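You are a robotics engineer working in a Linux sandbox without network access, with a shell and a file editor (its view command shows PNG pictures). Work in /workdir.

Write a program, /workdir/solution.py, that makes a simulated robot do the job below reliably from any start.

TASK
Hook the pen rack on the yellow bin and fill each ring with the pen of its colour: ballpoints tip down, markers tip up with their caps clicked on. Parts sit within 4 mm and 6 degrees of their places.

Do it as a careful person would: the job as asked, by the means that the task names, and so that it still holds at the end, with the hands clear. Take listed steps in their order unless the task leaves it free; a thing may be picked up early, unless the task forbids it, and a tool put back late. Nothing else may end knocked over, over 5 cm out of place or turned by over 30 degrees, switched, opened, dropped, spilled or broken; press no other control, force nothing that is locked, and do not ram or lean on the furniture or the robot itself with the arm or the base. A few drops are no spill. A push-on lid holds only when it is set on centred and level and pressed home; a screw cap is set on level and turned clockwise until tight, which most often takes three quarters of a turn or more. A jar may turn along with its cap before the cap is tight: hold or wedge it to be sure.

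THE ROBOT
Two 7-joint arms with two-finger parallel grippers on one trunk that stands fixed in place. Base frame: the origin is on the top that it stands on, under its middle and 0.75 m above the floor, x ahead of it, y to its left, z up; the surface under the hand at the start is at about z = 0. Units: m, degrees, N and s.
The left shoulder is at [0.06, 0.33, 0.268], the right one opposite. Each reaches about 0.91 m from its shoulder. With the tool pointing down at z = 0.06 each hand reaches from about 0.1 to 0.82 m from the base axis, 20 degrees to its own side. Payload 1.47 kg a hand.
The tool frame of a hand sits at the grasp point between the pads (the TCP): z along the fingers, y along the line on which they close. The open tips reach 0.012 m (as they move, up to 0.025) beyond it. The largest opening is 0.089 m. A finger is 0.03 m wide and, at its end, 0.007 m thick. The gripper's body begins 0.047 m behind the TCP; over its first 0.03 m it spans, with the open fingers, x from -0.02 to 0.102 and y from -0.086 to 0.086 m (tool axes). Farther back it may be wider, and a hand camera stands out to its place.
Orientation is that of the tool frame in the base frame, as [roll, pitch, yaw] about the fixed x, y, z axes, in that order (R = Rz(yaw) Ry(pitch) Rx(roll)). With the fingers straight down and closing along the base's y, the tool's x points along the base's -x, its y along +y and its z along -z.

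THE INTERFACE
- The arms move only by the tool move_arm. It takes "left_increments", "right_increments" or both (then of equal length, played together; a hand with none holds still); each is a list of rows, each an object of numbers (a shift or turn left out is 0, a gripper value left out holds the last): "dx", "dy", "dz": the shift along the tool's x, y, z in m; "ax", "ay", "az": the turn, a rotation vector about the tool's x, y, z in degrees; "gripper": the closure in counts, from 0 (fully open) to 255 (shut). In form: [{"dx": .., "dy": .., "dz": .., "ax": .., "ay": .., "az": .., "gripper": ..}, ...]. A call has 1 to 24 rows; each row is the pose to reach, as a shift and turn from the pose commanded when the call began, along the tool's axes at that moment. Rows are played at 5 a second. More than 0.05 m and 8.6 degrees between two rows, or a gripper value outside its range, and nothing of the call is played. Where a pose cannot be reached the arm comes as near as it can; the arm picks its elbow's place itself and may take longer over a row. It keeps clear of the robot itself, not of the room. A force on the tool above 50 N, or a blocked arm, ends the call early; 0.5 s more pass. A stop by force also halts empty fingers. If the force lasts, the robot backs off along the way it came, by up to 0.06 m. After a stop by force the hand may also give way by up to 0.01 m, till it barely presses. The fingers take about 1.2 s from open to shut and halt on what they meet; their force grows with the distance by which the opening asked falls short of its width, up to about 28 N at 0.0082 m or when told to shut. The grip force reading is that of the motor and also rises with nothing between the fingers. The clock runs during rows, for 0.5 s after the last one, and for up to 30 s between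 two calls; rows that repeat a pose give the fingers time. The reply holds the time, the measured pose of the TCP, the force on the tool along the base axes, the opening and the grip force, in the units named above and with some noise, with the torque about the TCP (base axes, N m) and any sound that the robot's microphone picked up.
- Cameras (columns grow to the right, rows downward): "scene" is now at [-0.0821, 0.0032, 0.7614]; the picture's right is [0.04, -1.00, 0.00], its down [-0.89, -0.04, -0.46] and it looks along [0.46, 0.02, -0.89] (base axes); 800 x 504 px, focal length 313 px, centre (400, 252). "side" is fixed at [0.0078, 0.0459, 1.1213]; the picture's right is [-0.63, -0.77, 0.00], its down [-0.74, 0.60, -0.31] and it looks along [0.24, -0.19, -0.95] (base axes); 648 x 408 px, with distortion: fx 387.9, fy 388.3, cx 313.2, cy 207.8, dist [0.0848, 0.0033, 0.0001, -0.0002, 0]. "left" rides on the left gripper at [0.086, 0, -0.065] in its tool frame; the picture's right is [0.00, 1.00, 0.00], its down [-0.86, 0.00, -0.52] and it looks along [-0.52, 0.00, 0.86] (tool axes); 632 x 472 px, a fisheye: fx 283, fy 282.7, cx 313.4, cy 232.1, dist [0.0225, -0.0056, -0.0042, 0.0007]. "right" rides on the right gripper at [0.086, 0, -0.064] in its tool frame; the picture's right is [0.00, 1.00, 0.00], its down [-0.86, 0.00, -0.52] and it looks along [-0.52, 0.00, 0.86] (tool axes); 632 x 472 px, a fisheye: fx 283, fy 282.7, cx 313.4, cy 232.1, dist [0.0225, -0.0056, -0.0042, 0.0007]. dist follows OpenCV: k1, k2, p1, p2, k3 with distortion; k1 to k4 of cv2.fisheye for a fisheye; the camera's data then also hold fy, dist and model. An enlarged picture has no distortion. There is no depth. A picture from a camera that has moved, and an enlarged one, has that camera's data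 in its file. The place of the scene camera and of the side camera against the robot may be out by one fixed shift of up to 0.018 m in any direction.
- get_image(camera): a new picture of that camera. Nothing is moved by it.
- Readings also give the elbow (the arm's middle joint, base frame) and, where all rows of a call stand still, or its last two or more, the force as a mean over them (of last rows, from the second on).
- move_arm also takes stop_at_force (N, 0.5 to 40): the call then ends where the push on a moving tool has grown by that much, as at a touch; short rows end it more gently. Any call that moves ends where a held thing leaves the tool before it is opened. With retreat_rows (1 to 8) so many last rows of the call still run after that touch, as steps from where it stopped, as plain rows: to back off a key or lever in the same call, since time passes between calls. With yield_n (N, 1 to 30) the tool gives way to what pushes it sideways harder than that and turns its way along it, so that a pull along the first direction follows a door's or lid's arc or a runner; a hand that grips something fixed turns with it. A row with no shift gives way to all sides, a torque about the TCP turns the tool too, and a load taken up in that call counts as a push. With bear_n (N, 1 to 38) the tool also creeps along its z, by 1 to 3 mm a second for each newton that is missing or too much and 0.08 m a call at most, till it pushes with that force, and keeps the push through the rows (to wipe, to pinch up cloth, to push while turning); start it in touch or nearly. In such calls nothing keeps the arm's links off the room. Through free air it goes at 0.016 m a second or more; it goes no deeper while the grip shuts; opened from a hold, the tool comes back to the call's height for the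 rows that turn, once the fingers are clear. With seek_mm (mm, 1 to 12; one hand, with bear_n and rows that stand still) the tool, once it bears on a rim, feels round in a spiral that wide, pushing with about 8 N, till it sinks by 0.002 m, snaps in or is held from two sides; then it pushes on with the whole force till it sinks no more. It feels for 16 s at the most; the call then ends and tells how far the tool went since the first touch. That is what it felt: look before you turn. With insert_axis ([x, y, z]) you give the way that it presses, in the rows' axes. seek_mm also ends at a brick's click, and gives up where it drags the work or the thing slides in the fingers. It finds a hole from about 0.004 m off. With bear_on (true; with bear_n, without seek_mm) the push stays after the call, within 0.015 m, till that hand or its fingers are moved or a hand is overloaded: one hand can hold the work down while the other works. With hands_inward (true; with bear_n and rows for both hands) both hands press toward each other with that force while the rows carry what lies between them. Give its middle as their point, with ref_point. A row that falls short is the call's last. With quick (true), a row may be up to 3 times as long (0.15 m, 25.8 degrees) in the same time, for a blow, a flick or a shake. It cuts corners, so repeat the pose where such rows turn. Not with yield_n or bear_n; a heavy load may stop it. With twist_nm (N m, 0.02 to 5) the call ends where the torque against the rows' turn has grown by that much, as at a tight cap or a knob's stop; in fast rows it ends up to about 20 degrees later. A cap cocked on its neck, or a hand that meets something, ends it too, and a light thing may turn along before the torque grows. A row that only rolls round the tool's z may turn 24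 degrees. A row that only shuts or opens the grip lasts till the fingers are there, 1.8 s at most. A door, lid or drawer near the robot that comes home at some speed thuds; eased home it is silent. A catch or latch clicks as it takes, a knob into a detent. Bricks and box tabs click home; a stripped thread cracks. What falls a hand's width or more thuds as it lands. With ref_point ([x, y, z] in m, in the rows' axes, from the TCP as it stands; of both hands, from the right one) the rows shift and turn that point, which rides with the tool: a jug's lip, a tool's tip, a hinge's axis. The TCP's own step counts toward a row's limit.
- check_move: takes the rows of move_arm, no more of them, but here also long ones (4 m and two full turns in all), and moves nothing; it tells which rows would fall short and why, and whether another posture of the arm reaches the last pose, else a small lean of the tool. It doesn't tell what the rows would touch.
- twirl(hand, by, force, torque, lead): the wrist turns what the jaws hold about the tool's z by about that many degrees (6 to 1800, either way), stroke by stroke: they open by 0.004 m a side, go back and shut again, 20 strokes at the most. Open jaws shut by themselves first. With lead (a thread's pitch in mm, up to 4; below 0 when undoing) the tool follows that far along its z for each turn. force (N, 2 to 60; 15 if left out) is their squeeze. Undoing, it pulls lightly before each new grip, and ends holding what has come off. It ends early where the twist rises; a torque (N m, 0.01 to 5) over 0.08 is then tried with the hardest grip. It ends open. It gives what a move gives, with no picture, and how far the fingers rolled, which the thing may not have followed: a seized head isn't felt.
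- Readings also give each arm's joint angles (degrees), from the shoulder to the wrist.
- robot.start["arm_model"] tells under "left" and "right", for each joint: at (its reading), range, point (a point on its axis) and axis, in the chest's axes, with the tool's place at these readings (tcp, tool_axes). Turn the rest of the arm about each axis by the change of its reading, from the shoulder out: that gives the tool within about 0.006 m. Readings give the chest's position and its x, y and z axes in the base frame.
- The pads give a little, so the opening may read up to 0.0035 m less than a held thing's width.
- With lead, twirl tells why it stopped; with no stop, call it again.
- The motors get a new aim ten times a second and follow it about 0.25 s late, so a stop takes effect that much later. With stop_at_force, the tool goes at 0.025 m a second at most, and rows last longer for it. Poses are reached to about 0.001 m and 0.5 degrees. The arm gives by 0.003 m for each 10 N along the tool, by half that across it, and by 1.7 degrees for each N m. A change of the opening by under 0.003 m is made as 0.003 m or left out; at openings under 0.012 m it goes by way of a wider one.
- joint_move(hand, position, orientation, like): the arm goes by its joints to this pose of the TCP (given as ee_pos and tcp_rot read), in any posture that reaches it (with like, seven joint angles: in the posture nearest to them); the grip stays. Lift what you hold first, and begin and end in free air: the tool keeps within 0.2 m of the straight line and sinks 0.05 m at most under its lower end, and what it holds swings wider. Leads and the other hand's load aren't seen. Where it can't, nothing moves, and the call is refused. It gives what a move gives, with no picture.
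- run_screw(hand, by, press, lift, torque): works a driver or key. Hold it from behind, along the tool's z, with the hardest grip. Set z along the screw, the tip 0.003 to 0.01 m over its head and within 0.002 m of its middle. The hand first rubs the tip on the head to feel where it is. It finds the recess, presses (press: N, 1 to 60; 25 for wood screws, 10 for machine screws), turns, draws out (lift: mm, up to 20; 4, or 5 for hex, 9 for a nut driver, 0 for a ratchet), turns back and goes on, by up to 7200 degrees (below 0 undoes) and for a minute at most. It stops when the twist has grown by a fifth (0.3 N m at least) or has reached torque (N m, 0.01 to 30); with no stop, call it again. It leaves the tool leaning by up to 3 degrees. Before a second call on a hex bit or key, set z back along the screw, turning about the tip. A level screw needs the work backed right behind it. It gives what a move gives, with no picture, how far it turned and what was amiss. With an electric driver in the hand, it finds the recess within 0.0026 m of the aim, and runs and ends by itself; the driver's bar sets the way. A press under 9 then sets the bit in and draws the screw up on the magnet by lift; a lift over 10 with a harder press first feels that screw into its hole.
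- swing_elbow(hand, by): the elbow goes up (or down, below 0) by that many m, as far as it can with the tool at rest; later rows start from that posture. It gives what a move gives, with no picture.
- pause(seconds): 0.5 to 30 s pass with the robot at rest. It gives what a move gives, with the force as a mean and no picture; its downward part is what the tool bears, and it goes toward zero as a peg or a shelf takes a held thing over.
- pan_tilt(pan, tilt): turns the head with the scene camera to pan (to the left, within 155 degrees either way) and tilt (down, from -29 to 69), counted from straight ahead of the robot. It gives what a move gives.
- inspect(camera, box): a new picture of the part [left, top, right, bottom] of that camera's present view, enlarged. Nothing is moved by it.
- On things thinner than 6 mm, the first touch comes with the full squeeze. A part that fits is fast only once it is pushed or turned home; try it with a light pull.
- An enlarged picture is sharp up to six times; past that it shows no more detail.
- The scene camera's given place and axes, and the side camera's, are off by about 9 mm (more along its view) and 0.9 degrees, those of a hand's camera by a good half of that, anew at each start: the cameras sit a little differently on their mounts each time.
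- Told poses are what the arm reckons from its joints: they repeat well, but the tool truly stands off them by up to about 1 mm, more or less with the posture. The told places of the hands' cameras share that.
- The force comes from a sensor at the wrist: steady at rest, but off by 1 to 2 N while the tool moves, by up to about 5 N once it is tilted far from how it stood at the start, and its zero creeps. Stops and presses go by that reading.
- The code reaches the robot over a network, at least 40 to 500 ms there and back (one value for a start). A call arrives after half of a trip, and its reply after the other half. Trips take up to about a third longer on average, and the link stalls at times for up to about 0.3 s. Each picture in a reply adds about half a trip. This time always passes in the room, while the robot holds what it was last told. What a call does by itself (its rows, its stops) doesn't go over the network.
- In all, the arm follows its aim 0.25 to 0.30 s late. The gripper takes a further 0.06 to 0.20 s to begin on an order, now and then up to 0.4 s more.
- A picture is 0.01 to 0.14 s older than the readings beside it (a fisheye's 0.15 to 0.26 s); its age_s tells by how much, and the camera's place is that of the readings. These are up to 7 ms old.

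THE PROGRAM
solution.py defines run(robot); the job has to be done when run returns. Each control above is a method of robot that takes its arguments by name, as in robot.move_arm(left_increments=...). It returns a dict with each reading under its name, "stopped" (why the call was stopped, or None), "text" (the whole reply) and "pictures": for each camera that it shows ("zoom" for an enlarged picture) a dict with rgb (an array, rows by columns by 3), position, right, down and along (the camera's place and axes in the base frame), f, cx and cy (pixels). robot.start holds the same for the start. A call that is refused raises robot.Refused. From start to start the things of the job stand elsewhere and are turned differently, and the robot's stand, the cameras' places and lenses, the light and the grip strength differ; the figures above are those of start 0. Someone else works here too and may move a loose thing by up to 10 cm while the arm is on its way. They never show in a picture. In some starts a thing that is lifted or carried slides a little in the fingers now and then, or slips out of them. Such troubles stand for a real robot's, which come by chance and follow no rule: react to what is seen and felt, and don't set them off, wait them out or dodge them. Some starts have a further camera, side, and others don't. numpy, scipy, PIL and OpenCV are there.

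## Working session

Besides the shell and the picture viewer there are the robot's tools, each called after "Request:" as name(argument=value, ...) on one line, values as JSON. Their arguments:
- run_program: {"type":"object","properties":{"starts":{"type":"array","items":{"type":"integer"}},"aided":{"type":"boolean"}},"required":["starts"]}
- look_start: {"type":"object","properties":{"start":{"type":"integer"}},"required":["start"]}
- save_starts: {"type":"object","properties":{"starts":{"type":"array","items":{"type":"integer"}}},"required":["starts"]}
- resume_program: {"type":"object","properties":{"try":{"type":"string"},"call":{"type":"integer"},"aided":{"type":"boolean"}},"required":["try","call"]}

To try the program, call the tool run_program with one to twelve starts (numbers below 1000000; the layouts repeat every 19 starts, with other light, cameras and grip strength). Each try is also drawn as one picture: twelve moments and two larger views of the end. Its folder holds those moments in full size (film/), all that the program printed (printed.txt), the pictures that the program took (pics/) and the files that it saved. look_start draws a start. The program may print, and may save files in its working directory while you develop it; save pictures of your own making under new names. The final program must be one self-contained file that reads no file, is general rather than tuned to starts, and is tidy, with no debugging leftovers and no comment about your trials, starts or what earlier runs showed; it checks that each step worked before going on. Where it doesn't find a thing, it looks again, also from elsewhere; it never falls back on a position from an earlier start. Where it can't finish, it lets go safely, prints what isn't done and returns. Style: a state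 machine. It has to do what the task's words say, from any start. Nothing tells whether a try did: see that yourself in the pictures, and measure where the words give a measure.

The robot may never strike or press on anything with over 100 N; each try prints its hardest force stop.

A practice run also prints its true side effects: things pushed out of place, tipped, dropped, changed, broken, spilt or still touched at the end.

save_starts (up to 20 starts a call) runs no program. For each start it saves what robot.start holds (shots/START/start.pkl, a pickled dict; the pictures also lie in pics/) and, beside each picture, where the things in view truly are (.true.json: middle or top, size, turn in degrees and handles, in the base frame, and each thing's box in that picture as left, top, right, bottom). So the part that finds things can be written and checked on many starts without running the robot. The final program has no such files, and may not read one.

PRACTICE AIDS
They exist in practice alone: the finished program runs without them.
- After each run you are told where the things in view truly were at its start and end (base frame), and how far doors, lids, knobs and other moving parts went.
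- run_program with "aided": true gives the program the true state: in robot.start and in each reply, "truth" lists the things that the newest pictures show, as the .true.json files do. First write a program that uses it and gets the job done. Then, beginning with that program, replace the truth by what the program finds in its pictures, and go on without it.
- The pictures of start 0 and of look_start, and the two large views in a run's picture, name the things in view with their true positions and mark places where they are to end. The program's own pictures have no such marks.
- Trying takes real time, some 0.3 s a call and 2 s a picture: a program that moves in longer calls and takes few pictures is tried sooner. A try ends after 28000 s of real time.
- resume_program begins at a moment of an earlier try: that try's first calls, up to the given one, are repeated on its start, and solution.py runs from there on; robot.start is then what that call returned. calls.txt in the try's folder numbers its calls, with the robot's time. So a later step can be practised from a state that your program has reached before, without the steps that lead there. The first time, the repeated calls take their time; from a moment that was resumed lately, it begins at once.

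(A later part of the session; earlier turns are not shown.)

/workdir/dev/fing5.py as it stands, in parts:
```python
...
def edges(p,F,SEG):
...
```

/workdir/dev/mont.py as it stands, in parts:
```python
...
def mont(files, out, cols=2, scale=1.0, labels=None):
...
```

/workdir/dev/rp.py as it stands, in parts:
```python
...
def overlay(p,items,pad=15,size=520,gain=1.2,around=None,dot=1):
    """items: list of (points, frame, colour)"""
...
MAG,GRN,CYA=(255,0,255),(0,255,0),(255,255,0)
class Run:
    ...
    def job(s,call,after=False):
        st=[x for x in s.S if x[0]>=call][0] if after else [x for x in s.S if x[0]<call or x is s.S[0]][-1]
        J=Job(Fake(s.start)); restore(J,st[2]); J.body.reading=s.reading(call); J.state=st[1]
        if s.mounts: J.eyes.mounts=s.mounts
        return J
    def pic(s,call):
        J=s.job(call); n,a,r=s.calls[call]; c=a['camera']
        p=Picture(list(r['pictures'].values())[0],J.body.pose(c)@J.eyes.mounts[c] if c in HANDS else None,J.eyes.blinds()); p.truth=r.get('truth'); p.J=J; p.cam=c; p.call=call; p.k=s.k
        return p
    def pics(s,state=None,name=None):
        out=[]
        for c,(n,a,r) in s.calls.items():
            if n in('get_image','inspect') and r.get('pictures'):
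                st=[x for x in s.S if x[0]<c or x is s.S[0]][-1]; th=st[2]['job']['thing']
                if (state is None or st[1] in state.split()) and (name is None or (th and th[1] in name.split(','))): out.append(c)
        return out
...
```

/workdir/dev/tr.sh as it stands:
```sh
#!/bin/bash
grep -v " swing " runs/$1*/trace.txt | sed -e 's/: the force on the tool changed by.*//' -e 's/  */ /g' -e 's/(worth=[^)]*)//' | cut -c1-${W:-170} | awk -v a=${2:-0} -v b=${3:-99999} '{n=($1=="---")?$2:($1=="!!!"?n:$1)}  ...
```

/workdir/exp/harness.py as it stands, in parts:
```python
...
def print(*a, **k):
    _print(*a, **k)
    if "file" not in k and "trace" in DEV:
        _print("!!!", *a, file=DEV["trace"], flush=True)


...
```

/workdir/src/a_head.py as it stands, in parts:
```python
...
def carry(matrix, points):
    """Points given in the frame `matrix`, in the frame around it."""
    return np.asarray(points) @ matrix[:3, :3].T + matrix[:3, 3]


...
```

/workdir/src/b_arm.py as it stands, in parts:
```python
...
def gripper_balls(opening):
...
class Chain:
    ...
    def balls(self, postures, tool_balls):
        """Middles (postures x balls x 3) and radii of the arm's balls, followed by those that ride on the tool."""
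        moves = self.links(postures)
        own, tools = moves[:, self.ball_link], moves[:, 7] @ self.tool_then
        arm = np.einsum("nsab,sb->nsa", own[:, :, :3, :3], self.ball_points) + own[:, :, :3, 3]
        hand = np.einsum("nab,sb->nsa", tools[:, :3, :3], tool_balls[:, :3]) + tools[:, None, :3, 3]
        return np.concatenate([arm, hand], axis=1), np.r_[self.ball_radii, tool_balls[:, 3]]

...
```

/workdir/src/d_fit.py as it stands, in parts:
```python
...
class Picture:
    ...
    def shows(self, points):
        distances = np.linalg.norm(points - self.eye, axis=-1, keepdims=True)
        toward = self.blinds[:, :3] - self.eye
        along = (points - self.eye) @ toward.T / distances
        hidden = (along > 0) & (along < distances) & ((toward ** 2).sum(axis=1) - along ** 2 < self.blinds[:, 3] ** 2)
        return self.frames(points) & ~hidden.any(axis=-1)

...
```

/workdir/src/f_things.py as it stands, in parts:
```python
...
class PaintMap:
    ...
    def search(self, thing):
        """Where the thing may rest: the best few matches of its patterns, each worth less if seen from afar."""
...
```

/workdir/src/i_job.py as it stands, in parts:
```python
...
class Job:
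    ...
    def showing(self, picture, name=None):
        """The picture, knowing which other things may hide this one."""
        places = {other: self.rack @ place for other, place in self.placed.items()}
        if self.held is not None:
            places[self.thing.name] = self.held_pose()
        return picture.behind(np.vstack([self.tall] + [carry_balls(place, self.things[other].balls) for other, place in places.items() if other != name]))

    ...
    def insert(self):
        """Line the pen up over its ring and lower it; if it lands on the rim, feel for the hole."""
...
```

```bash
cd /workdir; W=200 dev/tr.sh 027_start8 | grep -v "^--- .* \(find\|choose\|lift\|let_go\|approach\|bring\) " | head -150
```

```text
--- 0 t=0 real=0 survey None
--- 4 t=6 real=11 sweep None
 17 bin <[378.9 312.8 0. ] rv[ 0. 0. -89.2] yaw-89.2> 0.9411
 17 sighting <[444.9 532. 46. ] rv[ -0. -0. -96.] yaw-96.0> 0.7801 (np.float64(0.6161842291776461), 'left', 90)
--- 18 t=36 real=63 examine rack left
 22 rest <[450.6 534.5 46. ] rv[ -0. -0. -96.8] yaw-96.8> 0.9818
 22 match 1.0000
 22 grip (kind=90 opening=0.0215 cost=0) <[ 0. 0. 35.] rv[127.3 127.3 0. ] yaw90.0>
--- 22 t=40 real=74 grasp rack left
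!!! rack: it is not in the fingers
--- 25 t=46 real=83 recover rack left
 27 sighting <[450.6 534.5 46. ] rv[ -0. -0. -96.8] yaw-96.8> 1.0000 (np.float64(0.23418786122652563), 'left', 90)
--- 28 t=51 real=89 examine rack left
 30 sighting <[384.3 531.9 46. ] rv[ -0. -0. -96.] yaw-96.0> 0.9563 (np.float64(0.26080702144927115), 'left', 90)
--- 31 t=55 real=97 examine rack left
 35 rest <[382. 532. 46.] rv[ -0. -0. -94.9] yaw-94.9> 0.9792
 35 match 0.9938
 35 grip (kind=90 opening=0.0215 cost=0) <[ 0. 0. 35.] rv[127.3 127.3 0. ] yaw90.0>
--- 35 t=58 real=106 grasp rack left
 39 deliveries [(cost=0.1580 hand=left choice=0) (cost=0.1663 hand=left choice=0) (cost=0.2287 hand=left choice=0)]
--- 40 t=69 real=124 hook rack left
 42 hold <[-1. -1.4 0.8] rv[-0.1 0.2 -0.2] yaw-0.2> 0.9683
 42 bin <[383.1 314.5 0. ] rv[ 0. 0. -88.9] yaw-88.9> 1.0000
 48 stopped stopped in row 6 (left hand)
 48 height -0.0010
--- 52 t=85 real=156 check rack left
 54 bin <[385.2 316.1 0. ] rv[ 0. 0. -89.8] yaw-89.8> 0.9257
 54 check <[-0.9 -1.2 -1. ] rv[ 0.2 -0.1 0.9] yaw0.9> 0.9297
 54 sighting <[213.5 567.4 8.8] rv[ 0. 0. -64.] yaw-64.0> 0.7933 (np.float64(3.462863590241214), 'left', (0, 0))
--- 57 t=92 real=168 examine black left
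 61 rest <[209.2 563.6 8.8] rv[ 0. 0. -63.7] yaw-63.7> 0.7528 <[273.4 433.9 8.8] rv[ 0. 0. 116.3] yaw116.3> 0.6011
 61 match 0.9897
 61 grip (kind=(0, 0) opening=0.0310 cost=0.7000) <[81. -3.2 20.1] rv[-171. -0. -0.] yaw0.0>
--- 61 t=96 real=176 grasp black left
 64 stopped stopped in row 6 (left hand)
 64 touch -0.0000
 67 deliveries [(cost=0.8826 hand=left choice=112.0735) (cost=0.9080 hand=left choice=97.0735) (cost=1.0247 hand=left choice=82.0735)]
 68 refused [ 48. 54. -127. 156. -127. -69. 1.] [ 62. 17. -126. 134. -79. -6. -40.]
 72 refused [ 62. 16. -127. 134. -78. -6. -41.] [ 76. -21. -125. 111. -30. 58. -82.]
--- 76 t=117 real=206 insert black left
 78 rack <[382.3 370.7 114. ] rv[ 0. 0. -89.] yaw-89.0> 0.6978 0.4985
 78 hold <[ 0. 0. -0.] rv[ 0. -0. -0.1] yaw-0.1> 0.7226
 83 rack <[382.1 371.5 114. ] rv[ 0. 0. -89.2] yaw-89.2> 0.7768 0.6017
 86 stopped stopped in row 3 (left hand)
 86 depth [ 0.0002 -0.0001 -0.0024]
 87 depth after seek [-0.0004 -0.0022 0.0397]
--- 91 t=141 real=243 check black left
 93 rack <[381.6 370.5 114. ] rv[ 0. 0. -89.4] yaw-89.4> 0.6808 0.6683
 93 check <[-0.7 0.1 0.1] rv[0. 0.1 0.1] yaw0.1> 0.9655
 93 look at [0.7 0.3 0. ]
 97 sighting <[163.5 695.8 8.8] rv[ -0. -0. -112.] yaw-112.0> 0.6277 (np.float64(1.393690475900776), 'left', (0, 0))
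--- 99 t=155 real=264 examine teal left
 103 rest <[156.9 697.7 8.8] rv[ -0. -0. -112.4] yaw-112.4> 0.8764 <[101.7 562.5 8.8] rv[ 0. 0. 68.] yaw68.0> 0.7079
 103 match 1.0000
 103 grip (kind=(0, 0) opening=0.0310 cost=0.0000) <[81. 0. 16.8] rv[180. 0. 0.] yaw0.0>
--- 103 t=159 real=272 grasp teal left
 106 stopped stopped in row 6 (left hand)
 106 touch 0.0007
 109 deliveries [(cost=0.7664 hand=left choice=-239.3779) (cost=0.9152 hand=left choice=-254.3779) (cost=1.0334 hand=left choice=-239.3779)]
 111 refused [-15. -18. -44. 130. 109. -6. -22.] [-51. 0. -12. 129. 83. 50. -85.]
--- 115 t=179 real=300 insert teal left
 117 rack <[382.7 370.3 114. ] rv[ 0. 0. -89.8] yaw-89.8> 0.6089 0.5785
 117 hold <[ 0. 0.4 -0. ] rv[ 0. -0. -0.3] yaw-0.3> 0.6429
 122 rack <[381.7 371.5 114. ] rv[ 0. 0. -89.5] yaw-89.5> 0.8522 0.7273
 125 stopped stopped in row 18 (left hand)
 125 depth [ 0.0007 -0. 0.0426]
--- 129 t=196 real=329 check teal left
 131 rack <[383. 369.5 114. ] rv[ 0. 0. -90.] yaw-90.0> 0.6316 0.5060
 131 check <[ 0.1 -0.2 -1.8] rv[ 0. -1.5 0.1] yaw0.1> 0.9609
 131 sighting <[132.2 182.6 8.5] rv[ 0. 0. -8.] yaw-8.0> 0.9688 (np.float64(1.6726703475392852), 'left', (0, 22))
--- 134 t=205 real=341 examine orange left
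 138 rest <[135.5 181.2 8.5] rv[ 0. 0. -4.7] yaw-4.7> 0.8509 <[262.3 171. 8.5] rv[ 0. 0. 175.6] yaw175.6> 0.5776
 138 match 1.0000
 138 grip (kind=(0, 0) opening=0.0310 cost=0.0000) <[81. 0. 17.1] rv[180. 0. 0.] yaw0.0>
--- 138 t=208 real=350 grasp orange left
 141 stopped stopped in row 6 (left hand)
 141 touch 0.0003
 144 deliveries [(cost=1.1865 hand=left choice=75.0342) (cost=1.3259 hand=left choice=60.0342) (cost=1.5080 hand=left choice=75.0342)]
--- 147 t=226 real=372 insert orange left
 149 rack <[381.8 369.7 114. ] rv[ 0. 0. -89.5] yaw-89.5> 0.6667 0.7248
 149 hold <[ 0. 0.1 -0. ] rv[ 0. -0. -0.2] yaw-0.2> 0.6336
 154 rack <[382.3 370.6 114. ] rv[ 0. 0. -89.9] yaw-89.9> 0.9032 0.7709
 157 stopped stopped in row 18 (left hand)
 157 depth [-0.0001 -0.0004 0.0425]
--- 161 t=242 real=401 check orange left
 163 rack <[382.5 368.9 114. ] rv[ 0. 0. -89.3] yaw-89.3> 0.6610 0.6996
 163 check <[ 0.9 -0.5 0.4] rv[ 0. -0.2 0.3] yaw0.3> 0.8532
 163 sighting <[211. 111.1 8.5] rv[ 0. 0. -8.] yaw-8.0> 0.9046 (np.float64(1.3623253085986133), 'left', (0, 12))
--- 165 t=249 real=410 examine purple left
 169 rest <[208.1 109.9 8.5] rv[ 0. 0. -7.3] yaw-7.3> 0.7329 <[336. 93.6 8.5] rv[ 0. 0. 172.9] yaw172.9> 0.5528
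 169 match 0.9530
 169 grip (kind=(0, 12) opening=0.0310 cost=0.1785) <[85.2 0. 19.7] rv[179. 0. -18.8] yaw0.0>
--- 169 t=252 real=417 grasp purple left
 172 stopped stopped in row 6 (left hand)
 172 touch 0.0001
 175 deliveries [(cost=1.1431 hand=left choice=-269.2617) (cost=1.2082 hand=left choice=-269.2617) (cost=1.3358 hand=left choice=-269.2617)]
--- 177 t=268 real=439 insert purple left
 179 rack <[382.4 368.5 114. ] rv[ 0. 0. -89.6] yaw-89.6> 0.6577 0.7595
 179 hold <[ 0. 0.7 -0. ] rv[-0.3 0. -1.3] yaw-1.3> 0.5041
 184 rack <[382.6 369.6 114. ] rv[ 0. 0. -89.4] yaw-89.4> 0.8651 0.8326
 187 stopped stopped in row 4 (left hand)
 187 depth [ 0.0011 -0.0002 0.0013]
 188 stopped stopped in row 2 (left hand): it sank and bears again, or is held from two sides; the commanded pose is now the measured one
 188 depth after seek [ 0.002 -0.0032 0.0352]
--- 192 t=294 real=499 check purple left
 194 rack <[382.1 366. 114. ] rv[ 0. 0. -89.2] yaw-89.2> 0.7295 0.8431
 194 check <[ 0.2 0.2 -0.7] rv[ 0. -0.9 0.1] yaw0.1> 0.9083
 194 sighting <[316.2 150. 0. ] rv[ 0. -90. 0.] yaw0.0> 1.0521 (np.float64(1.120321730119219), 'left', 0)
--- 196 t=301 real=512 examine orange cap left
 198 rack <[393.9 351.6 114. ] rv[ 0. 0. -86.5] yaw-86.5> 0.3041 0.1667
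 198 bin <[382. 301.8 0. ] rv[ 0. 0. -89.8] yaw-89.8> 0.8085
 200 rest <[310.5 151. 0. ] rv[ 46.7 -80.9 46.7] yaw60.0> 1.0000
 200 match 1.0000
 200 grip (kind=0 opening=0.0315 cost=0.0000) <[47. 0. 0.] rv[ 23.5 -87.8 -23.5] yaw-90.0>
--- 200 t=304 real=520 grasp orange cap left
 204 deliveries [(cost=0.4167 hand=left choice=-59.7842) (cost=0.4203 hand=left choice=-44.7842) (cost=0.4204 hand=left choice=-59.7842)]
--- 205 t=314 real=538 press orange cap left
 208 rack <[383.9 366.6 114. ] rv[ 0. 0. -89.2] yaw-89.2> 0.8919 0.9474
 208 hold <[ 0. -0.1 -0. ] rv[-0.1 -0. -0. ] yaw-0.0> 0.7059
 208 marker <[366.6 395.8 72. ] rv[-79.6 -62.9 -80.1] yaw146.0> 0.8684 [0.3647 0.3971 0.208 ]
 211 rack <[383.8 367. 114. ] rv[ 0. 0. -89.3] yaw-89.3> 0.8917 1.0000
 211 hold <[-0. 0.2 0. ] rv[0.2 0. 0. ] yaw0.0> 0.7200
 211 marker <[366.6 395.9 72. ] rv[-79.6 -62.9 -80.3] yaw147.5> 0.8684 [0.3645 0.3972 0.208 ]
 214 pressed [ 0.0029 0.0007 -0.0011] [-1.6 0.2 13.7] snap
--- 219 t=330 real=574 check orange cap left
 221 rack <[384.1 366.9 114. ] rv[ 0. 0. -89.2] yaw-89.2> 0.8878 1.0000
 221 check <[-1.7 0.1 0.1] rv[0. 0.1 0.6] yaw0.6> 1.0000
 221 sighting <[395.8 118.5 0. ] rv[ 22. -88. 22.] yaw28.0> 1.0549 (np.float64(0.4117092626219053), 'left', 0)
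--- 222 t=338 real=588 examine purple cap left
 224 rack <[384.3 360.3 114. ] rv[ 0. 0. -90.] yaw-90.0> 0.3934 0.7938
 226 rest <[400.7 118.9 0. ] rv[ 67.8 -70.2 67.8] yaw88.0> 1.0000
 226 match 1.0000
 226 grip (kind=0 opening=0.0315 cost=0.0000) <[47. 0. 0.] rv[ 0. -90. -0.] yaw-151.1>
--- 226 t=341 real=596 grasp purple cap left
 230 deliveries [(cost=0.3910 hand=left choice=-29.9972) (cost=0.4009 hand=left choice=-14.9972) (cost=0.4029 hand=left choice=-14.9972)]
--- 231 t=353 real=613 press purple cap left
 234 rack <[384.3 366.7 114. ] rv[ 0. 0. -89.3] yaw-89.3> 0.9157 1.0000
 234 hold <[ 0. 0.2 -0. ] rv[-0.1 -0. -0. ] yaw-0.0> 0.7600
 234 marker <[402.5 396.2 72. ] rv[-68.7 -71. -68.9] yaw142.3> 0.9043 [0.4003 0.398 0.208 ]
 237 rack <[384.2 367. 114. ] rv[ 0. 0. -89.3] yaw-89.3> 0.9037 1.0000
 237 hold <[ 0. -0. -0.] rv[-0.2 0. 0. ] yaw0.0> 0.7600
 237 marker <[402.7 396.4 72. ] rv[-68.7 -71. -69.1] yaw146.3> 0.8435 [0.4002 0.3981 0.208 ]
 240 pressed [ 0.0026 0.0002 -0.0013] [-1.8 -1.2 13.5] snap
--- 245 t=369 real=649 check purple cap left
 247 rack <[383.8 366.6 114. ] rv[ 0. 0. -89.2] yaw-89.2> 0.9279 1.0000
 247 check <[-1.2 -0.7 0.2] rv[0. 0.5 1. ] yaw1.0> 0.9818
 247 sighting <[261.7 612.4 5.2] rv[ 0. 0. 76.] yaw76.0> 0.7402 (np.float64(1.0592427645265632), 'left', (0, 9))
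--- 248 t=373 real=657 examine red left
 252 rest <[258. 607.6 5.2] rv[ 0. 0. 73.6] yaw73.6> 0.6619 <[297.4 743.2 5.2] rv[ -0. -0. -106.] yaw-106.0> 0.3952
 252 match 0.8470
```

```bash
cd /workdir && W=200 dev/tr.sh 027_start8 252 440 | grep -v "^--- .* \(find\|choose\|lift\|let_go\|approach\|bring\) " | awk 'NR<45 || NR>105' | head -120
```

```text
 252 rest <[258. 607.6 5.2] rv[ 0. 0. 73.6] yaw73.6> 0.6619 <[297.4 743.2 5.2] rv[ -0. -0. -106.] yaw-106.0> 0.3952
 252 match 0.8470
 252 grip (kind=(0, 9) opening=0.0235 cost=0.1898) <[70.5 0. 22.3] rv[179.4 0. -14.1] yaw0.0>
--- 252 t=377 real=665 grasp red left
 255 stopped stopped in row 6 (left hand)
 255 touch -0.0001
 258 deliveries [(cost=0.7183 hand=left choice=-74.2328) (cost=0.8049 hand=left choice=-59.2328) (cost=0.8218 hand=left choice=-74.2328)]
--- 260 t=391 real=688 insert red left
 262 rack <[382.8 369.4 114. ] rv[ 0. 0. -89.5] yaw-89.5> 0.6900 0.8030
 262 hold <[ 0. -0.1 -0. ] rv[ 0. -0. 0.2] yaw0.2> 0.6215
 267 rack <[382.9 368.2 114. ] rv[ 0. 0. -89.4] yaw-89.4> 0.8333 0.8939
 270 stopped stopped in row 9 (left hand)
 270 depth [0.0005 0.0001 0.0149]
 271 depth after seek [ 0.0007 -0.001 0.0395]
--- 275 t=428 real=779 check red left
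 277 rack <[383.9 369.9 114. ] rv[ -0. -0. -90.1] yaw-90.1> 0.7258 0.6781
 277 check <[ 1.1 0.1 -1.3] rv[ 0. -4.4 0.6] yaw0.6> 0.7325
 277 sighting <[170.3 244.6 5.2] rv[ 0. 0. 72.] yaw72.0> 0.9936 (np.float64(5.0118848048359474), 'left', (0, 16))
--- 282 t=441 real=795 examine white left
 284 rack <[382.9 369.5 114. ] rv[ -0. -0. -90.] yaw-90.0> 0.9432 1.0000
 286 rest <[173.2 240.6 5.2] rv[ 0. 0. 74.9] yaw74.9> 0.8159 <[210.6 378.6 5.2] rv[ -0. -0. -105.1] yaw-105.1> 0.5871
 286 match 0.9974
 286 grip (kind=(0, 16) opening=0.0235 cost=0.6000) <[73.7 0. 23.4] rv[178.2 0. -25.1] yaw0.0>
--- 286 t=444 real=802 grasp white left
!!! white: the left hand stopped 21 mm and 0 degrees short
--- 288 t=448 real=806 recover white left
 290 sighting <[173.2 240.6 5.2] rv[ 0. 0. 74.9] yaw74.9> 1.0000 (np.float64(5.095608141276503), 'left', (0, 9))
--- 291 t=452 real=812 examine white left
 293 rack <[382.6 369.7 114. ] rv[ 0. 0. -89.9] yaw-89.9> 0.9846 1.0000
 295 rest <[172.9 240.2 5.2] rv[ 0. 0. 74.9] yaw74.9> 0.8657 <[210.2 378.1 5.2] rv[ -0. -0. -105.1] yaw-105.1> 0.6070
 295 match 0.9578
 295 grip (kind=(0, 9) opening=0.0235 cost=0.8898) <[70.7 -1.2 23.2] rv[-176.5 -0.4 13.9] yaw0.5>
--- 295 t=456 real=818 grasp white left
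!!! white: the left hand stopped 16 mm and 0 degrees short
--- 297 t=459 real=822 recover white left
 299 sighting <[172.9 240.2 5.2] rv[ 0. 0. 74.9] yaw74.9> 1.0000 (np.float64(5.209542041012895), 'left', (0, 9))
--- 300 t=464 real=827 examine white left
 302 rack <[382.7 369.5 114. ] rv[ -0. -0. -90.] yaw-90.0> 0.9846 1.0000
 304 rest <[173. 240.1 5.2] rv[ 0. 0. 74.9] yaw74.9> 0.8756 <[210.1 377.3 5.2] rv[ -0. -0. -105.2] yaw-105.2> 0.5871
 304 match 0.9558
 304 grip (kind=(0, 9) opening=0.0235 cost=0.8898) <[70.7 -1.2 23.2] rv[-176.5 -0.4 13.9] yaw0.5>
--- 304 t=468 real=834 grasp white left
!!! white: the left hand stopped 15 mm and 0 degrees short
--- 306 t=471 real=839 recover white left
--- 393 t=598 real=1025 examine clear left
 395 rack <[417.3 367.1 114. ] rv[ 0. 0. -89.3] yaw-89.3> 0.5965 0.6416
 397 rest <[262.2 400. 5.2] rv[ 0. 0. -85.6] yaw-85.6> 0.8381 <[271. 262.6 5.2] rv[ 0. 0. 93.] yaw93.0> 0.5048
 397 match 0.9186
 397 grip (kind=(0, 16) opening=0.0235 cost=0.6000) <[73.7 0. 23.4] rv[178.2 0. -25.1] yaw0.0>
--- 397 t=601 real=1032 grasp clear left
 400 stopped stopped in row 6 (left hand)
 400 touch -0.0000
 403 deliveries [(cost=0.7412 hand=left choice=-104.3356) (cost=0.7732 hand=left choice=-89.3356) (cost=0.9043 hand=left choice=-104.3356)]
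 405 refused [ 22. -8. 16. 133. 169. -48. 132.] [ 29. -7. 10. 130. 106. -2. 133.]
 409 refused [ 31. -7. 8. 130. 106. -2. 133.] [ 35. -6. 3. 128. 44. 44. 134.]
--- 414 t=628 real=1078 insert clear left
 416 rack <[420.1 369.6 114. ] rv[ 0. 0. -89.6] yaw-89.6> 0.6832 0.6923
 416 hold <[-0. 0. -0.] rv[ 0.1 -0. 0.1] yaw0.1> 0.7714
 421 rack <[420.1 369.6 114. ] rv[ 0. 0. -89.5] yaw-89.5> 0.8217 0.8750
 424 stopped stopped in row 9 (left hand)
 424 depth [-0.0002 -0.0001 0.0149]
 425 depth after seek [-0.0003 0.0006 0.0398]
--- 429 t=664 real=1180 check clear left
 431 rack <[420.7 369.8 114. ] rv[ 0. 0. -88.8] yaw-88.8> 0.7266 0.7619
 431 check <[ 2.7 -0.7 -2.8] rv[-0. -6.2 0. ] yaw0.0> 0.5933
--- 431 t=665 real=1184 finish left
--- 434 t=671 real=1192 report left
!!! Not done: white.
!!! sim 671 s, real 1192 s, calls 434
```

```bash
cd /workdir && W=180 dev/tr.sh 027_start7 | grep  "landed\|rack <\|bin <\|!!!\|depth\|check <\|touch\|pressed\|--- .* \(examine\|set_down\|drag\|nudge\|put_off\)" | head -130
```

```text
 18 bin <[381.6 -85.6 0. ] rv[ 0. 0. -89.] yaw-89.0> 0.9746
--- 19 t=38 real=67 examine rack right
 30 bin <[379.2 -85.2 0. ] rv[ 0. 0. -89.1] yaw-89.1> 1.0000
 34 landed 0.0294 [ 0. 0.2 -0.01] [0.002 0. 0. ]
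 46 bin <[379.3 -81.9 0. ] rv[ 0. 0. -88.] yaw-88.0> 0.9184
 46 check <[ 0.6 2.6 -0.9] rv[-0.1 0.2 -0.8] yaw-0.8> 0.8590
--- 51 t=88 real=155 examine black left
 58 touch 0.0002
 75 rack <[378.9 -27.4 114. ] rv[ 0. 0. -88.7] yaw-88.7> 0.8175 0.8283
 80 rack <[379.5 -27.5 114. ] rv[ 0. 0. -89.1] yaw-89.1> 0.5745 0.2857
 83 depth [-0.0001 -0.0002 -0.0006]
 84 depth after seek [0.0009 0.0004 0.0415]
 90 rack <[378.7 -29.2 114. ] rv[ -0. -0. -90.2] yaw-90.2> 0.7063 0.8425
 90 check <[-2.2 -0.6 -1.3] rv[-0. 1. 0.2] yaw0.2> 0.9145
--- 97 t=173 real=295 examine teal right
 104 touch 0.0001
 111 rack <[380.4 -29. 114. ] rv[ -0. -0. -90.2] yaw-90.2> 0.8838 0.9231
 116 rack <[379.6 -29. 114. ] rv[ -0. -0. -90.2] yaw-90.2> 0.6195 0.7500
 119 depth [-0. -0.0001 0.0426]
 125 rack <[380.3 -28.7 114. ] rv[ -0. -0. -90.1] yaw-90.1> 0.8474 0.8182
 125 check <[-0.5 -0.5 -2.5] rv[ 0. -1.3 0.5] yaw0.5> 0.9453
--- 129 t=224 real=371 examine orange left
 136 touch 0.0001
 143 rack <[378.9 -29.5 114. ] rv[ 0. 0. -89.9] yaw-89.9> 0.8143 0.8438
 148 rack <[378.7 -29.4 114. ] rv[ 0. 0. -89.9] yaw-89.9> 0.9070 1.0000
 151 depth [ 0.0001 -0.0001 0.0408]
 157 rack <[378.8 -29.4 114. ] rv[ 0. 0. -90.] yaw-90.0> 0.7901 0.8992
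 157 check <[ 0.4 -0.1 -0.4] rv[ 0. -0.2 -0. ] yaw-0.0> 0.8393
--- 159 t=271 real=447 examine purple left
 166 touch 0.0001
 173 rack <[379.1 -29.5 114. ] rv[ -0. -0. -90.] yaw-90.0> 0.8454 0.9970
 178 rack <[379. -29.9 114. ] rv[ 0. 0. -90.] yaw-90.0> 0.8571 0.8592
 181 depth [0.0001 0.0001 0.0411]
 187 rack <[378.9 -30.1 114. ] rv[ -0. -0. -90.1] yaw-90.1> 0.7866 0.9935
 187 check <[ 0.3 0. -0.4] rv[-0. -0.1 -0.1] yaw-0.1> 0.9074
--- 191 t=321 real=538 examine orange cap right
 203 rack <[379.2 -30.6 114. ] rv[ 0. 0. -90.] yaw-90.0> 0.8601 0.9990
 206 rack <[379.3 -30.3 114. ] rv[ 0. 0. -89.8] yaw-89.8> 0.8669 0.9440
 209 pressed [ 0.0018 0.0023 -0.0012] [-1. -0.6 13.4] snap
 216 rack <[379.1 -30.7 114. ] rv[ 0. 0. -89.8] yaw-89.8> 0.8979 0.9995
 216 check <[-1. -0.2 0.1] rv[ 0. -0.2 0.5] yaw0.5> 0.9833
--- 217 t=362 real=620 examine purple cap right
 219 rack <[378.5 -31.8 114. ] rv[ -0. -0. -90.] yaw-90.0> 0.5710 0.6994
 229 rack <[378.4 -30.7 114. ] rv[ 0. 0. -89.9] yaw-89.9> 0.8860 0.9603
 232 rack <[378.8 -30.6 114. ] rv[ 0. 0. -89.9] yaw-89.9> 0.9124 1.0000
 235 pressed [ 0.0021 0.0017 -0.0011] [-1.3 -0.5 13.3] snap
 242 rack <[378.6 -30.6 114. ] rv[ 0. 0. -89.9] yaw-89.9> 0.9236 0.9900
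 242 check <[-2.4 -0.7 -0.1] rv[0. 0.1 0.5] yaw0.5> 1.0000
--- 243 t=398 real=689 examine red right
 250 touch 0.0003
 257 rack <[379.5 -28.8 114. ] rv[ -0. -0. -90.3] yaw-90.3> 0.6266 0.6500
 262 rack <[379. -29. 114.] rv[ -0. -0. -90.1] yaw-90.1> 0.6500 0.5455
 265 depth [-0.0004 -0.0002 0.0151]
 266 depth after seek [-0.0003 0.0001 0.0399]
 272 rack <[379.5 -28.9 114. ] rv[ -0. -0. -90.2] yaw-90.2> 0.7174 0.6800
 272 check <[ 2.2 -0.9 -0.1] rv[-0. -0. 1.1] yaw1.1> 0.7785
--- 274 t=448 real=777 examine white right
 276 rack <[378.4 -28.4 114. ] rv[ 0. 0. -89.9] yaw-89.9> 0.7730 0.8885
 281 touch 0.0002
 288 rack <[379.8 -29.1 114. ] rv[ -0. -0. -90.4] yaw-90.4> 0.6290 0.6667
 293 rack <[379.1 -29.1 114. ] rv[ -0. -0. -90.4] yaw-90.4> 0.7176 0.8889
 296 depth [-0.0007 -0.0005 0.0417]
 302 rack <[379.8 -28.9 114. ] rv[ -0. -0. -90.2] yaw-90.2> 0.7441 0.7329
 302 check <[ 0.7 -0.7 -0.4] rv[ 0. -1.7 1.4] yaw1.4> 0.7192
--- 304 t=490 real=840 examine blue right
 311 touch 0.0004
 318 rack <[379.8 -29.4 114. ] rv[ -0. -0. -90.1] yaw-90.1> 0.7225 0.8000
 323 rack <[379.8 -28.9 114. ] rv[ -0. -0. -90.2] yaw-90.2> 0.7246 0.9940
 326 depth [ 0.0001 -0.0003 0.0166]
 327 depth after seek [0.0011 0.0002 0.0413]
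 333 rack <[380.1 -28.9 114. ] rv[ 0. 0. -90.] yaw-90.0> 0.7927 0.7727
 333 check <[ 1.3 -0.2 -2.6] rv[-0. -5. 0.3] yaw0.3> 0.7051
--- 338 t=546 real=928 examine clear left
 340 rack <[392.2 -24.6 114. ] rv[ 0. 0. -84.6] yaw-84.6> 0.7778 0.0000
 340 bin <[ 381.5 -112.3 0. ] rv[ 0. 0. -90.] yaw-90.0> 0.7413
 345 touch 0.0002
--- 346 t=557 real=947 drag clear left
--- 353 t=574 real=967 examine clear right
 355 rack <[378.7 -29.6 114. ] rv[ 0. 0. -89.4] yaw-89.4> 0.6950 0.7368
 360 touch 0.0004
 369 rack <[381.7 -28.8 114. ] rv[ 0. 0. -89.4] yaw-89.4> 0.5862 0.4545
 374 rack <[381. -28.5 114. ] rv[ 0. 0. -89.5] yaw-89.5> 0.6301 0.1906
!!! clear: its ring is not to be seen
 378 rack <[381.9 -28.7 114. ] rv[ 0. 0. -89.4] yaw-89.4> 0.6429 0.5000
 383 rack <[381.2 -28.3 114. ] rv[ 0. 0. -89.5] yaw-89.5> 0.6438 0.1375
!!! clear: its ring is not to be seen
 387 rack <[381.7 -28.8 114. ] rv[ 0. 0. -89.3] yaw-89.3> 0.6225 0.5455
 392 rack <[380.9 -28.3 114. ] rv[ 0. 0. -89.5] yaw-89.5> 0.6351 0.2000
!!! clear: its ring is not to be seen
 396 rack <[381.5 -28.9 114. ] rv[ 0. 0. -89.3] yaw-89.3> 0.6467 0.5000
 401 rack <[381. -28.2 114. ] rv[ 0. 0. -89.5] yaw-89.5> 0.6438 0.0000
!!! clear: its ring is not to be seen
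 405 rack <[381.4 -28.5 114. ] rv[ 0. 0. -89.3] yaw-89.3> 0.6382 0.5455
 410 rack <[380.7 -28. 114. ] rv[ 0. 0. -89.7] yaw-89.7> 0.6250 0.0000
!!! clear: its ring is not to be seen
 414 rack <[381.2 -28.9 114. ] rv[ 0. 0. -89.3] yaw-89.3> 0.6400 0.5455
 419 rack <[381. -28.4 114. ] rv[ 0. 0. -89.5] yaw-89.5> 0.5811 0.0000
!!! clear: its ring is not to be seen
--- 420 t=651 real=1113 set_down clear right
!!! Not done: clear.
!!! sim 673 s, real 1151 s, calls 429
```

```bash
cd /workdir && cat > /tmp/a.py <<'EOF'
import sys; sys.path.insert(0,'dev')
from rp import *
for nm in ('027_start8','027_start7','025_start1'):
    R=Run(nm)
    for c in R.pics('check'):
        T=R.calls[c][2].get('truth',[])
        print(nm,c,[(t['name'][:5],t['tilt'],t['centre'][2]) for t in T if t['centre'][2]>0.1 and 'button' not in t['name']])
R=Run('027_start8')
for c in (287,288,297):
    n,a,r=R.calls[c]; print(c,{k:v for k,v in a.items() if 'incr' not in k},[l for l in r['text'].split('\n') if not l.startswith(('right','chest','head'))])
EOF
python3 /tmp/a.py | cut -c1-1200
```

```text
027_start8 54 [('pen r', 0, 0.106)]
027_start8 93 [('pen r', 0, 0.106), ('perma', 0, 0.14), ('marke', 0, 0.194)]
027_start8 131 [('pen r', 0, 0.106), ('perma', 0, 0.14), ('chart', 0, 0.14), ('marke', 0, 0.194), ('marke', 0, 0.194)]
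027_start8 163 [('pen r', 0, 0.106), ('perma', 0, 0.14), ('chart', 0, 0.14), ('chart', 0, 0.14), ('marke', 0, 0.194), ('marke', 0, 0.194)]
027_start8 194 [('pen r', 0, 0.106), ('perma', 0, 0.14), ('chart', 0, 0.14), ('chart', 0, 0.14), ('chart', 0, 0.14), ('marke', 0, 0.194), ('marke', 0, 0.194)]
027_start8 221 [('pen r', 0, 0.106), ('perma', 0, 0.14), ('chart', 0, 0.14), ('chart', 0, 0.14), ('chart', 0, 0.14), ('marke', 0, 0.194), ('marke', 0, 0.194), ('marke', 0, 0.194)]
027_start8 247 [('pen r', 0, 0.106), ('perma', 0, 0.14), ('chart', 0, 0.14), ('chart', 0, 0.14), ('chart', 0, 0.14), ('marke', 0, 0.194), ('marke', 0, 0.194), ('marke', 0, 0.194), ('marke', 0, 0.194)]
027_start8 277 [('pen r', 0, 0.106), ('perma', 0, 0.14), ('chart', 0, 0.14), ('chart', 0, 0.14), ('chart', 0, 0.14), ('ballp', 175, 0.137), ('marke', 0, 0.194), ('marke', 0, 0.194), ('marke', 0, 0.194), ('marke', 0, 0.194)]
027_start8 379 [('pen r', 0, 0.106), ('perma', 0, 0.14), ('chart', 0, 0.14), ('chart', 0, 0.14), ('chart', 0, 0.14), ('ballp', 175, 0.137), ('ballp', 175, 0.137), ('marke', 0, 0.194), ('marke', 0, 0.194), ('marke', 0, 0.194), ('marke', 0, 0.194)]
027_start8 431 [('pen r', 0, 0.106), ('perma', 0, 0.14), ('chart', 0, 0.14), ('chart', 0, 0.14), ('chart', 0, 0.14), ('ballp', 175, 0.137), ('ballp', 174, 0.137), ('ballp', 175, 0.137), ('marke', 0, 0.194), ('marke', 0, 0.194), ('marke', 0, 0.194)]
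027_start7 46 [('pen r', 0, 0.106)]
027_start7 90 [('pen r', 0, 0.106), ('perma', 0, 0.14), ('marke', 0, 0.194)]
027_start7 125 [('pen r', 0, 0.106), ('perma', 0, 0.14), ('chart', 0, 0.14), ('marke', 0, 0.194), ('marke', 0, 0.194), ('pen b', 0, 0.133)]
027_start7 157 [('pen r', 0, 0.106), ('perma', 0, 0.14), ('chart', 0, 0.14), ('chart', 0, 0.14), ('marke', 0, 0.194), ('marke', 0, 0.194)]
027_start7 187 [('pen r', 0, 0.106), ('perma', 0, 0.14), ('chart', 0, 0.14), ('chart', 0, 0.14), ('chart', 0, 0.14), ('marke', 0, 0.194), ('marke', 0, 0.194)]
027_start7 216 [('pen r', 0, 0.106), ('perma', 0, 0.14), ('chart', 0, 0.14), ('chart', 0, 0.14), ('chart', 0, 0.14), ('marke', 0, 0.194), ('marke', 0, 0.194), ('marke', 0, 0.194)]
027_start7 242 [('pen r', 0, 0.106), ('perma', 0, 0.14), ('chart', 0, 0.14), ('chart', 0, 0.14), ('chart', 0, 0.14), ('marke', 0, 0.194), ('marke', 0, 0.194), ('marke', 0, 0.194), ('marke', 0, 0.194)]
027_start7 272 [('pen r', 0, 0.106), ('perma', 0, 0.14), ('chart', 0, 0.14), ('chart', 0, 0.14), ('chart', 0, 0.14), ('ballp', 178, 0.137), ('marke', 0, 0.194), ('marke', 0, 0.194), ('marke', 0, 0.194), ('marke', 0, 0.194)]
027_start7 302 [('pen r', 0, 0.106), ('perma', 0, 0.14), ('chart', 0, 0.14), ('chart', 0, 0.14), ('chart', 0, 0.14), ('ballp', 178, 0.137), ('ballp', 178, 0.137), ('marke', 0, 0.194), ('marke', 0, 0.194), ('marke', 0, 0.194), ('marke', 0, 0.194)]
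027_start7 333 [('pen r', 0, 0.106), ('perma', 0, 0.14), ('chart', 0, 0.14), ('chart', 0, 0.14), ('chart', 0, 0.14), ('ballp', 178, 0.137), ('ballp', 178, 0.137), ('ballp', 175, 0.137), ('marke', 0, 0.194), ('marke', 0, 0.194), ('marke', 0, 0.194)]
025_start1 74 [('pen r', 0, 0.106), ('perma', 0, 0.14), ('marke', 0, 0.194)]
025_start1 111 [('pen r', 0, 0.106), ('perma', 0, 0.14), ('chart', 0, 0.14), ('marke', 0, 0.194), ('marke', 0, 0.194), ('pen b', 0, 0.133)]
025_start1 141 [('pen r', 0, 0.106), ('perma', 0, 0.14), ('chart', 0, 0.14), ('chart', 0, 0.14), ('marke', 0, 0.194), ('marke', 0, 0.194)]
025_start1 148 [('pen r', 0, 0.106), ('perma', 0, 0.14), ('chart', 0, 0.14), ('chart', 0, 0.14), ('marke', 0, 0.194), ('marke', 0, 0.194)]
025_start1 187 [('pen r', 0, 0.106), ('perma', 0, 0.14), ('chart', 0, 0.14), ('chart', 0, 0.14), ('chart', 0, 0.14), ('marke', 0, 0.194), ('marke', 0, 0.194)]
025_start1 339 [('pen r', 0, 0.106), ('perma', 0, 0.14), ('chart', 0, 0.14), ('chart', 0, 0.14), ('chart', 0, 0.14), ('ballp', 178, 0.137), ('marke', 0, 0.194), ('marke', 0, 0.194), ('marke', 0, 0.194), ('marke', 0, 0.194)]
025_start1 369 [('pen r', 0, 0.106), ('perma', 0, 0.14), ('chart', 0, 0.14), ('chart', 0, 0.14), ('chart', 0, 0.14), ('ballp', 178, 0.137), ('ballp', 176, 0.137), ('marke', 0, 0.194), ('marke', 0, 0.194), ('marke', 0, 0.194), ('marke', 0, 0.194)]
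025_start1 428 [('pen r', 0, 0.106), ('perma', 0, 0.14), ('chart', 0, 0.14), ('chart', 0, 0.14), ('chart', 0, 0.14), ('ballp', 178, 0.137), ('ballp', 176, 0.137), ('ballp', 175, 0.137), ('marke', 0, 0.194), ('marke', 0, 0.194), ('marke', 0, 0.194)]
025_start1 487 [('pen r', 0, 0.106), ('perma', 0, 0.14), ('chart', 0, 0.14), ('chart', 0, 0.14), ('chart', 0, 0.14), ('ballp', 178, 0.137), ('ballp', 176, 0.137), ('ballp', 175, 0.137), ('ballp', 177, 0.137), ('marke', 0, 0.194), ('marke', 0, 0.194), ('marke', 0, 0.194)]
287 {} ['time: 445.5', 'left_ee_pos: [0.1962, 0.328, 0.0868]', 'left_tcp_rot: [179.9, 16.2, 74.6]', 'left_contact_force: [0.0, 0.3, -0.2]', 'left_moment: [-0.06, 0.01, 0.0]', 'left_gripper_width: 0.0236', 'left_grip_force: 0.1', 'left_joint angles: [70.4, -59.8, -65.7, 165.2, 135.6, -56.9, -56.7]', 'left_elbow: [0.024, 0.5741, 0.434]', "left joints allow a turn about the tool's z of: [150.0, -70.0]"]
288 {'stop_at_force': 6} ['time: 447.6', 'left_ee_pos: [0.1938, 0.3198, 0.055]', 'left_tcp_rot: [179.9, 16.1, 75.0]', 'left_contact_force: [0.3, 0.3, -0.2]', 'left_moment: [-0.07, 0.03, 0.0]', 'left_gripper_width: 0.0236', 'left_grip_force: 0.1', 'left_joint angles: [74.0, -55.1, -71.8, 167.9, 130.3, -48.9, -53.0]', 'left_elbow: [0.044, 0.566, 0.4492]', "left hand out of reach, approached as far as the arm can: row 8 (row 8: the arm would meet the robot's body; short by 0.005 m and 0.0 degrees)", "left joints allow a turn about the tool's z of: [150.0, -70.0]"]
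297 {'stop_at_force': 6} ['time: 459.4', 'left_ee_pos: [0.1938, 0.3112, 0.0511]', 'left_tcp_rot: [-177.1, 9.0, 75.4]', 'left_contact_force: [0.0, 0.0, -0.3]', 'left_moment: [0.0, -0.01, 0.01]', 'left_gripper_width: 0.0236', 'left_grip_force: 0.1', 'left_joint angles: [82.5, -40.6, -67.8, 167.3, 135.8, -42.0, -47.1]', 'left_elbow: [0.0849, 0.511, 0.503]', "left hand out of reach, approached as far as the arm can: row 9 (row 9: the arm would meet the robot's body; short by 0.006 m and 0.0 degrees)", "left joints allow a turn about the tool's z of: [160.0, -60.0]"]
```

View /workdir/runs/027_start8/film.png

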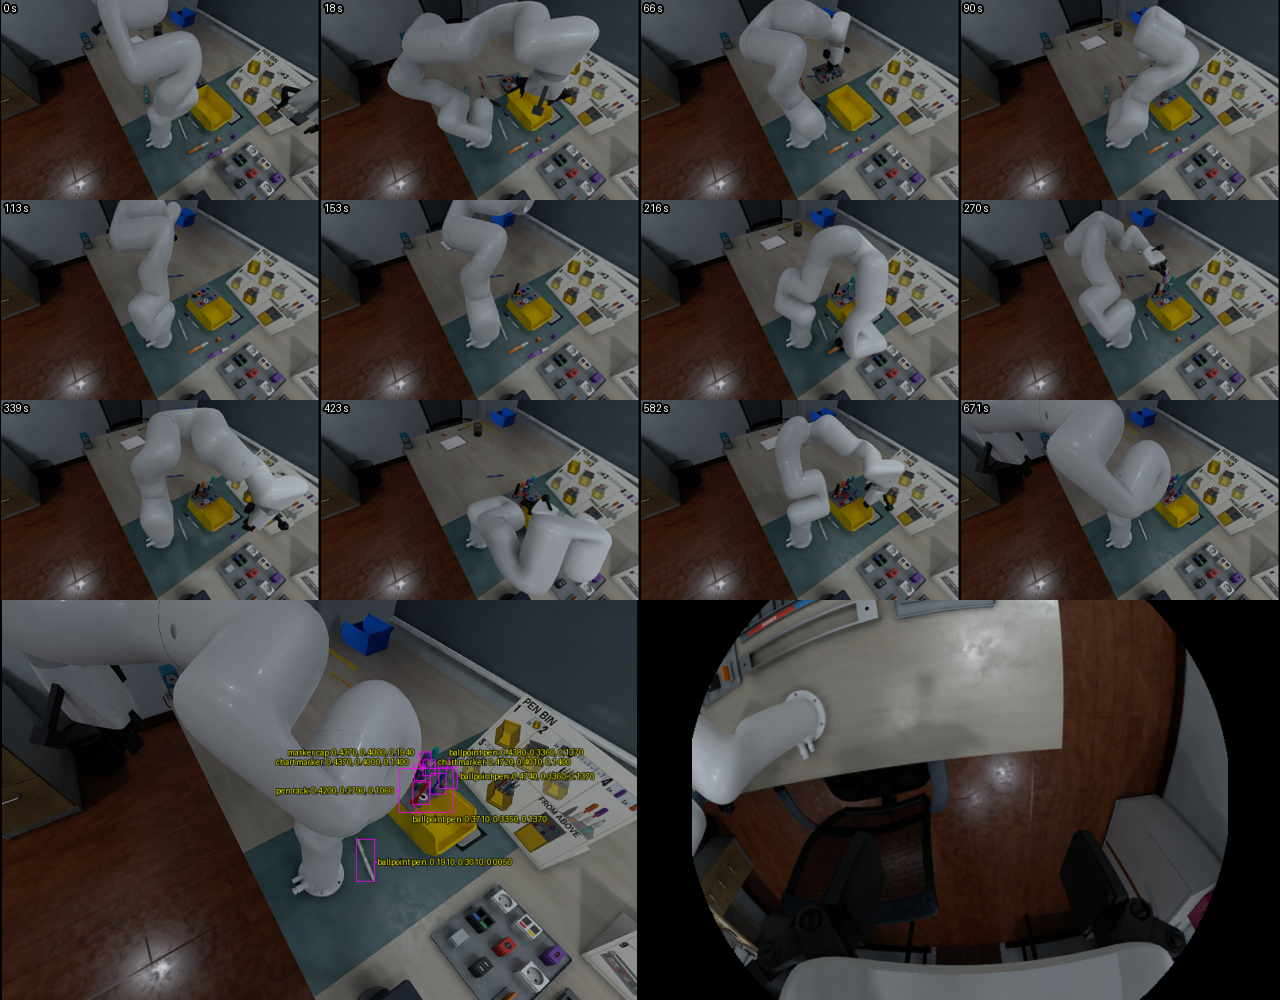

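```bash
cd /workdir && cat > /tmp/a.py <<'EOF'
import sys; sys.path.insert(0,'dev')
from rp import *
import re
def pairs(J,hand,q,op):
    ch=J.body.chains[hand]; B=gripper_balls(op); m,r=ch.balls(q[None],B); m=m[0]; link=np.r_[ch.ball_link,np.full(len(B),7)]
    D=np.linalg.norm(m[:,None]-m,axis=2)-r[:,None]-r; out={}
    for a in range(8):
        for b in range(a+3,8):
            out[a,b]=D[np.ix_(link==a,link==b)].min()
    return [(k,round(v*1000)) for k,v in sorted(out.items(),key=lambda x:x[1])[:4]]
for nm in sorted(glob.glob('runs/02[4-7]*')):
    R=Run(os.path.basename(nm))
    for c,(n,a,r) in R.calls.items():
        t=r.get('text','')
        if 'out of reach' in t:
            h=re.search(r'(left|right) hand out of reach',t).group(1); J=R.job(c)
            print(R.name,c,np.round(r[h+'_joint angles']),pairs(J,h,np.radians(r[h+'_joint angles']),r[h+'_gripper_width']),re.search(r'out of reach[^(]*\((.*)\)',t).group(1)[:60])
print(R.start['arm_model']['left']['range'])
R=Run('027_start8'); J=R.job(10)
L=[]
for nm in ('027_start8','027_start7','025_start1'):
  R=Run(nm); J=R.job(10)
  for c,(n,a,r) in R.calls.items():
    if n in('move_arm','joint_move') and 'left_ee_pos' in r and 'out of reach' not in r['text']:
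        h='left' if 'left_increments' in a or a.get('hand')=='left' else 'right'
        p=pairs(J,h,np.radians(r[h+'_joint angles']),r[h+'_gripper_width']); L.append((p[0][1],nm,c,p[:2],r[h+'_joint angles'][3]))
for l in sorted(L)[:14]: print(l)
EOF
python3 /tmp/a.py | cut -c1-250
```

```text
Still running in the background as job /tmp/bash_jobs.1000/6604b3489bc5 (pid 6225).
```

```bash
cd /workdir && cat /tmp/bash_jobs.1000/6604b3489bc5/stdout | head; ps aux --sort=-%cpu | head -5 | cut -c1-200; free -m
```

```text
USER       PID %CPU %MEM    VSZ   RSS TTY      STAT START   TIME COMMAND
root         1  0.2  0.3  65876 13460 ?        S<Ll Dec23   0:55 /process_api --firecracker-init --addr 0.0.0.0:2024 --max-ws-buffer-size 32768 --block-local-connections --log-vsock-port 5002 --contro
root      5993  0.0  0.0      0     0 ?        I    02:31   0:00 [kworker/1:0-virtio_vsock]
               total        used        free      shared  buff/cache   available
Mem:            3984         538        3520          13         100        3446
Swap:              0           0           0
```

```bash
cd /workdir && kill -- -$(cat /tmp/bash_jobs.1000/6604b3489bc5/pid); sed -i "s/R=Run(nm); J=R.job(10)/R=Run(nm)/" /tmp/a.py; timeout 120 python3 -u /tmp/a.py | cut -c1-250
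```

```text
027_start8 288 [ 74. -55. -72. 168. 130. -49. -53.] [((0, 7), 24), ((1, 7), 51), ((1, 6), 56), ((0, 6), 67)] row 8: the arm would meet the robot's body; short by 0.005 m
027_start8 297 [ 82. -41. -68. 167. 136. -42. -47.] [((0, 7), 24), ((1, 7), 50), ((1, 6), 55), ((0, 6), 66)] row 9: the arm would meet the robot's body; short by 0.006 m
027_start8 306 [ 82. -39. -68. 167. 137. -41. -49.] [((0, 7), 25), ((1, 7), 51), ((1, 6), 55), ((0, 6), 66)] row 9: the arm would meet the robot's body; short by 0.006 m
027_start8 315 [ 74. -53. -72. 168. 132. -48. -54.] [((0, 7), 24), ((1, 7), 51), ((1, 6), 56), ((0, 6), 67)] row 8: the arm would meet the robot's body; short by 0.005 m
027_start8 324 [ 82. -39. -68. 167. 137. -41. -49.] [((0, 7), 24), ((1, 7), 50), ((1, 6), 55), ((0, 6), 66)] row 9: the arm would meet the robot's body; short by 0.006 m
027_start8 333 [ 82. -39. -68. 167. 137. -41. -49.] [((0, 7), 24), ((1, 7), 50), ((1, 6), 55), ((0, 6), 65)] row 9: the arm would meet the robot's body; short by 0.006 m
027_start8 342 [ 82. -38. -68. 167. 138. -40. -50.] [((0, 7), 25), ((1, 7), 51), ((1, 6), 55), ((0, 6), 66)] row 9: the arm would meet the robot's body; short by 0.006 m
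[[-175.0, 175.0], [-116.0, 118.0], [-175.0, 175.0], [-3.0, 181.0], [-175.0, 175.0], [-95.0, 178.0], [-175.0, 175.0]]
(24, '027_start8', 289, [((0, 7), 24), ((1, 7), 51)], 167.9)
(24, '027_start8', 298, [((0, 7), 24), ((1, 7), 50)], 167.3)
(24, '027_start8', 316, [((0, 7), 24), ((1, 7), 51)], 167.6)
(24, '027_start8', 325, [((0, 7), 24), ((1, 7), 50)], 167.0)
(25, '027_start8', 307, [((0, 7), 25), ((1, 7), 51)], 167.0)
(25, '027_start8', 334, [((0, 7), 25), ((1, 7), 51)], 166.9)
(25, '027_start8', 343, [((0, 7), 25), ((1, 7), 51)], 166.7)
(26, '027_start8', 287, [((0, 7), 26), ((1, 7), 50)], 165.2)
(26, '027_start8', 296, [((0, 7), 26), ((1, 7), 49)], 164.6)
(26, '027_start8', 299, [((1, 7), 26), ((0, 7), 28)], 158.8)
(26, '027_start8', 314, [((0, 7), 26), ((1, 7), 50)], 164.9)
(26, '027_start8', 323, [((0, 7), 26), ((1, 7), 49)], 164.4)
(26, '027_start8', 332, [((0, 7), 26), ((1, 7), 48)], 164.4)
(27, '027_start8', 290, [((0, 7), 27), ((1, 7), 27)], 159.3)
```

```bash
cd /workdir && cat > /tmp/a.py <<'EOF'
import sys; sys.path.insert(0,'dev')
from rp import *
R=Run('027_start7'); ims=[]
for c in R.pics('insert')[:16]+[340]:
    p=R.pic(c); J=p.J; q=J.showing(p,'rack'); rk=J.things['rack']
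    print(c,J.thing.name,q.shows(carry(J.rack,rk.edges[:,:3])).sum(),end='; ')
    if c in (80,369,374): ims.append(overlay(q,[(rk.edges,J.rack,MAG)],around=False,size=480))
mont(ims,'dev/m.png',3)
EOF
timeout 200 python3 /tmp/a.py
```

```text
75 black 131; 80 black 88; 111 teal 203; 116 teal 110; 143 orange 214; 148 orange 124; 173 purple 208; 178 purple 163; 257 red 241; 262 red 107; 288 white 221; 293 white 129; 318 blue 227; 323 blue 139; 369 clear 150; 374 clear 87; 340 clear 84; 
```

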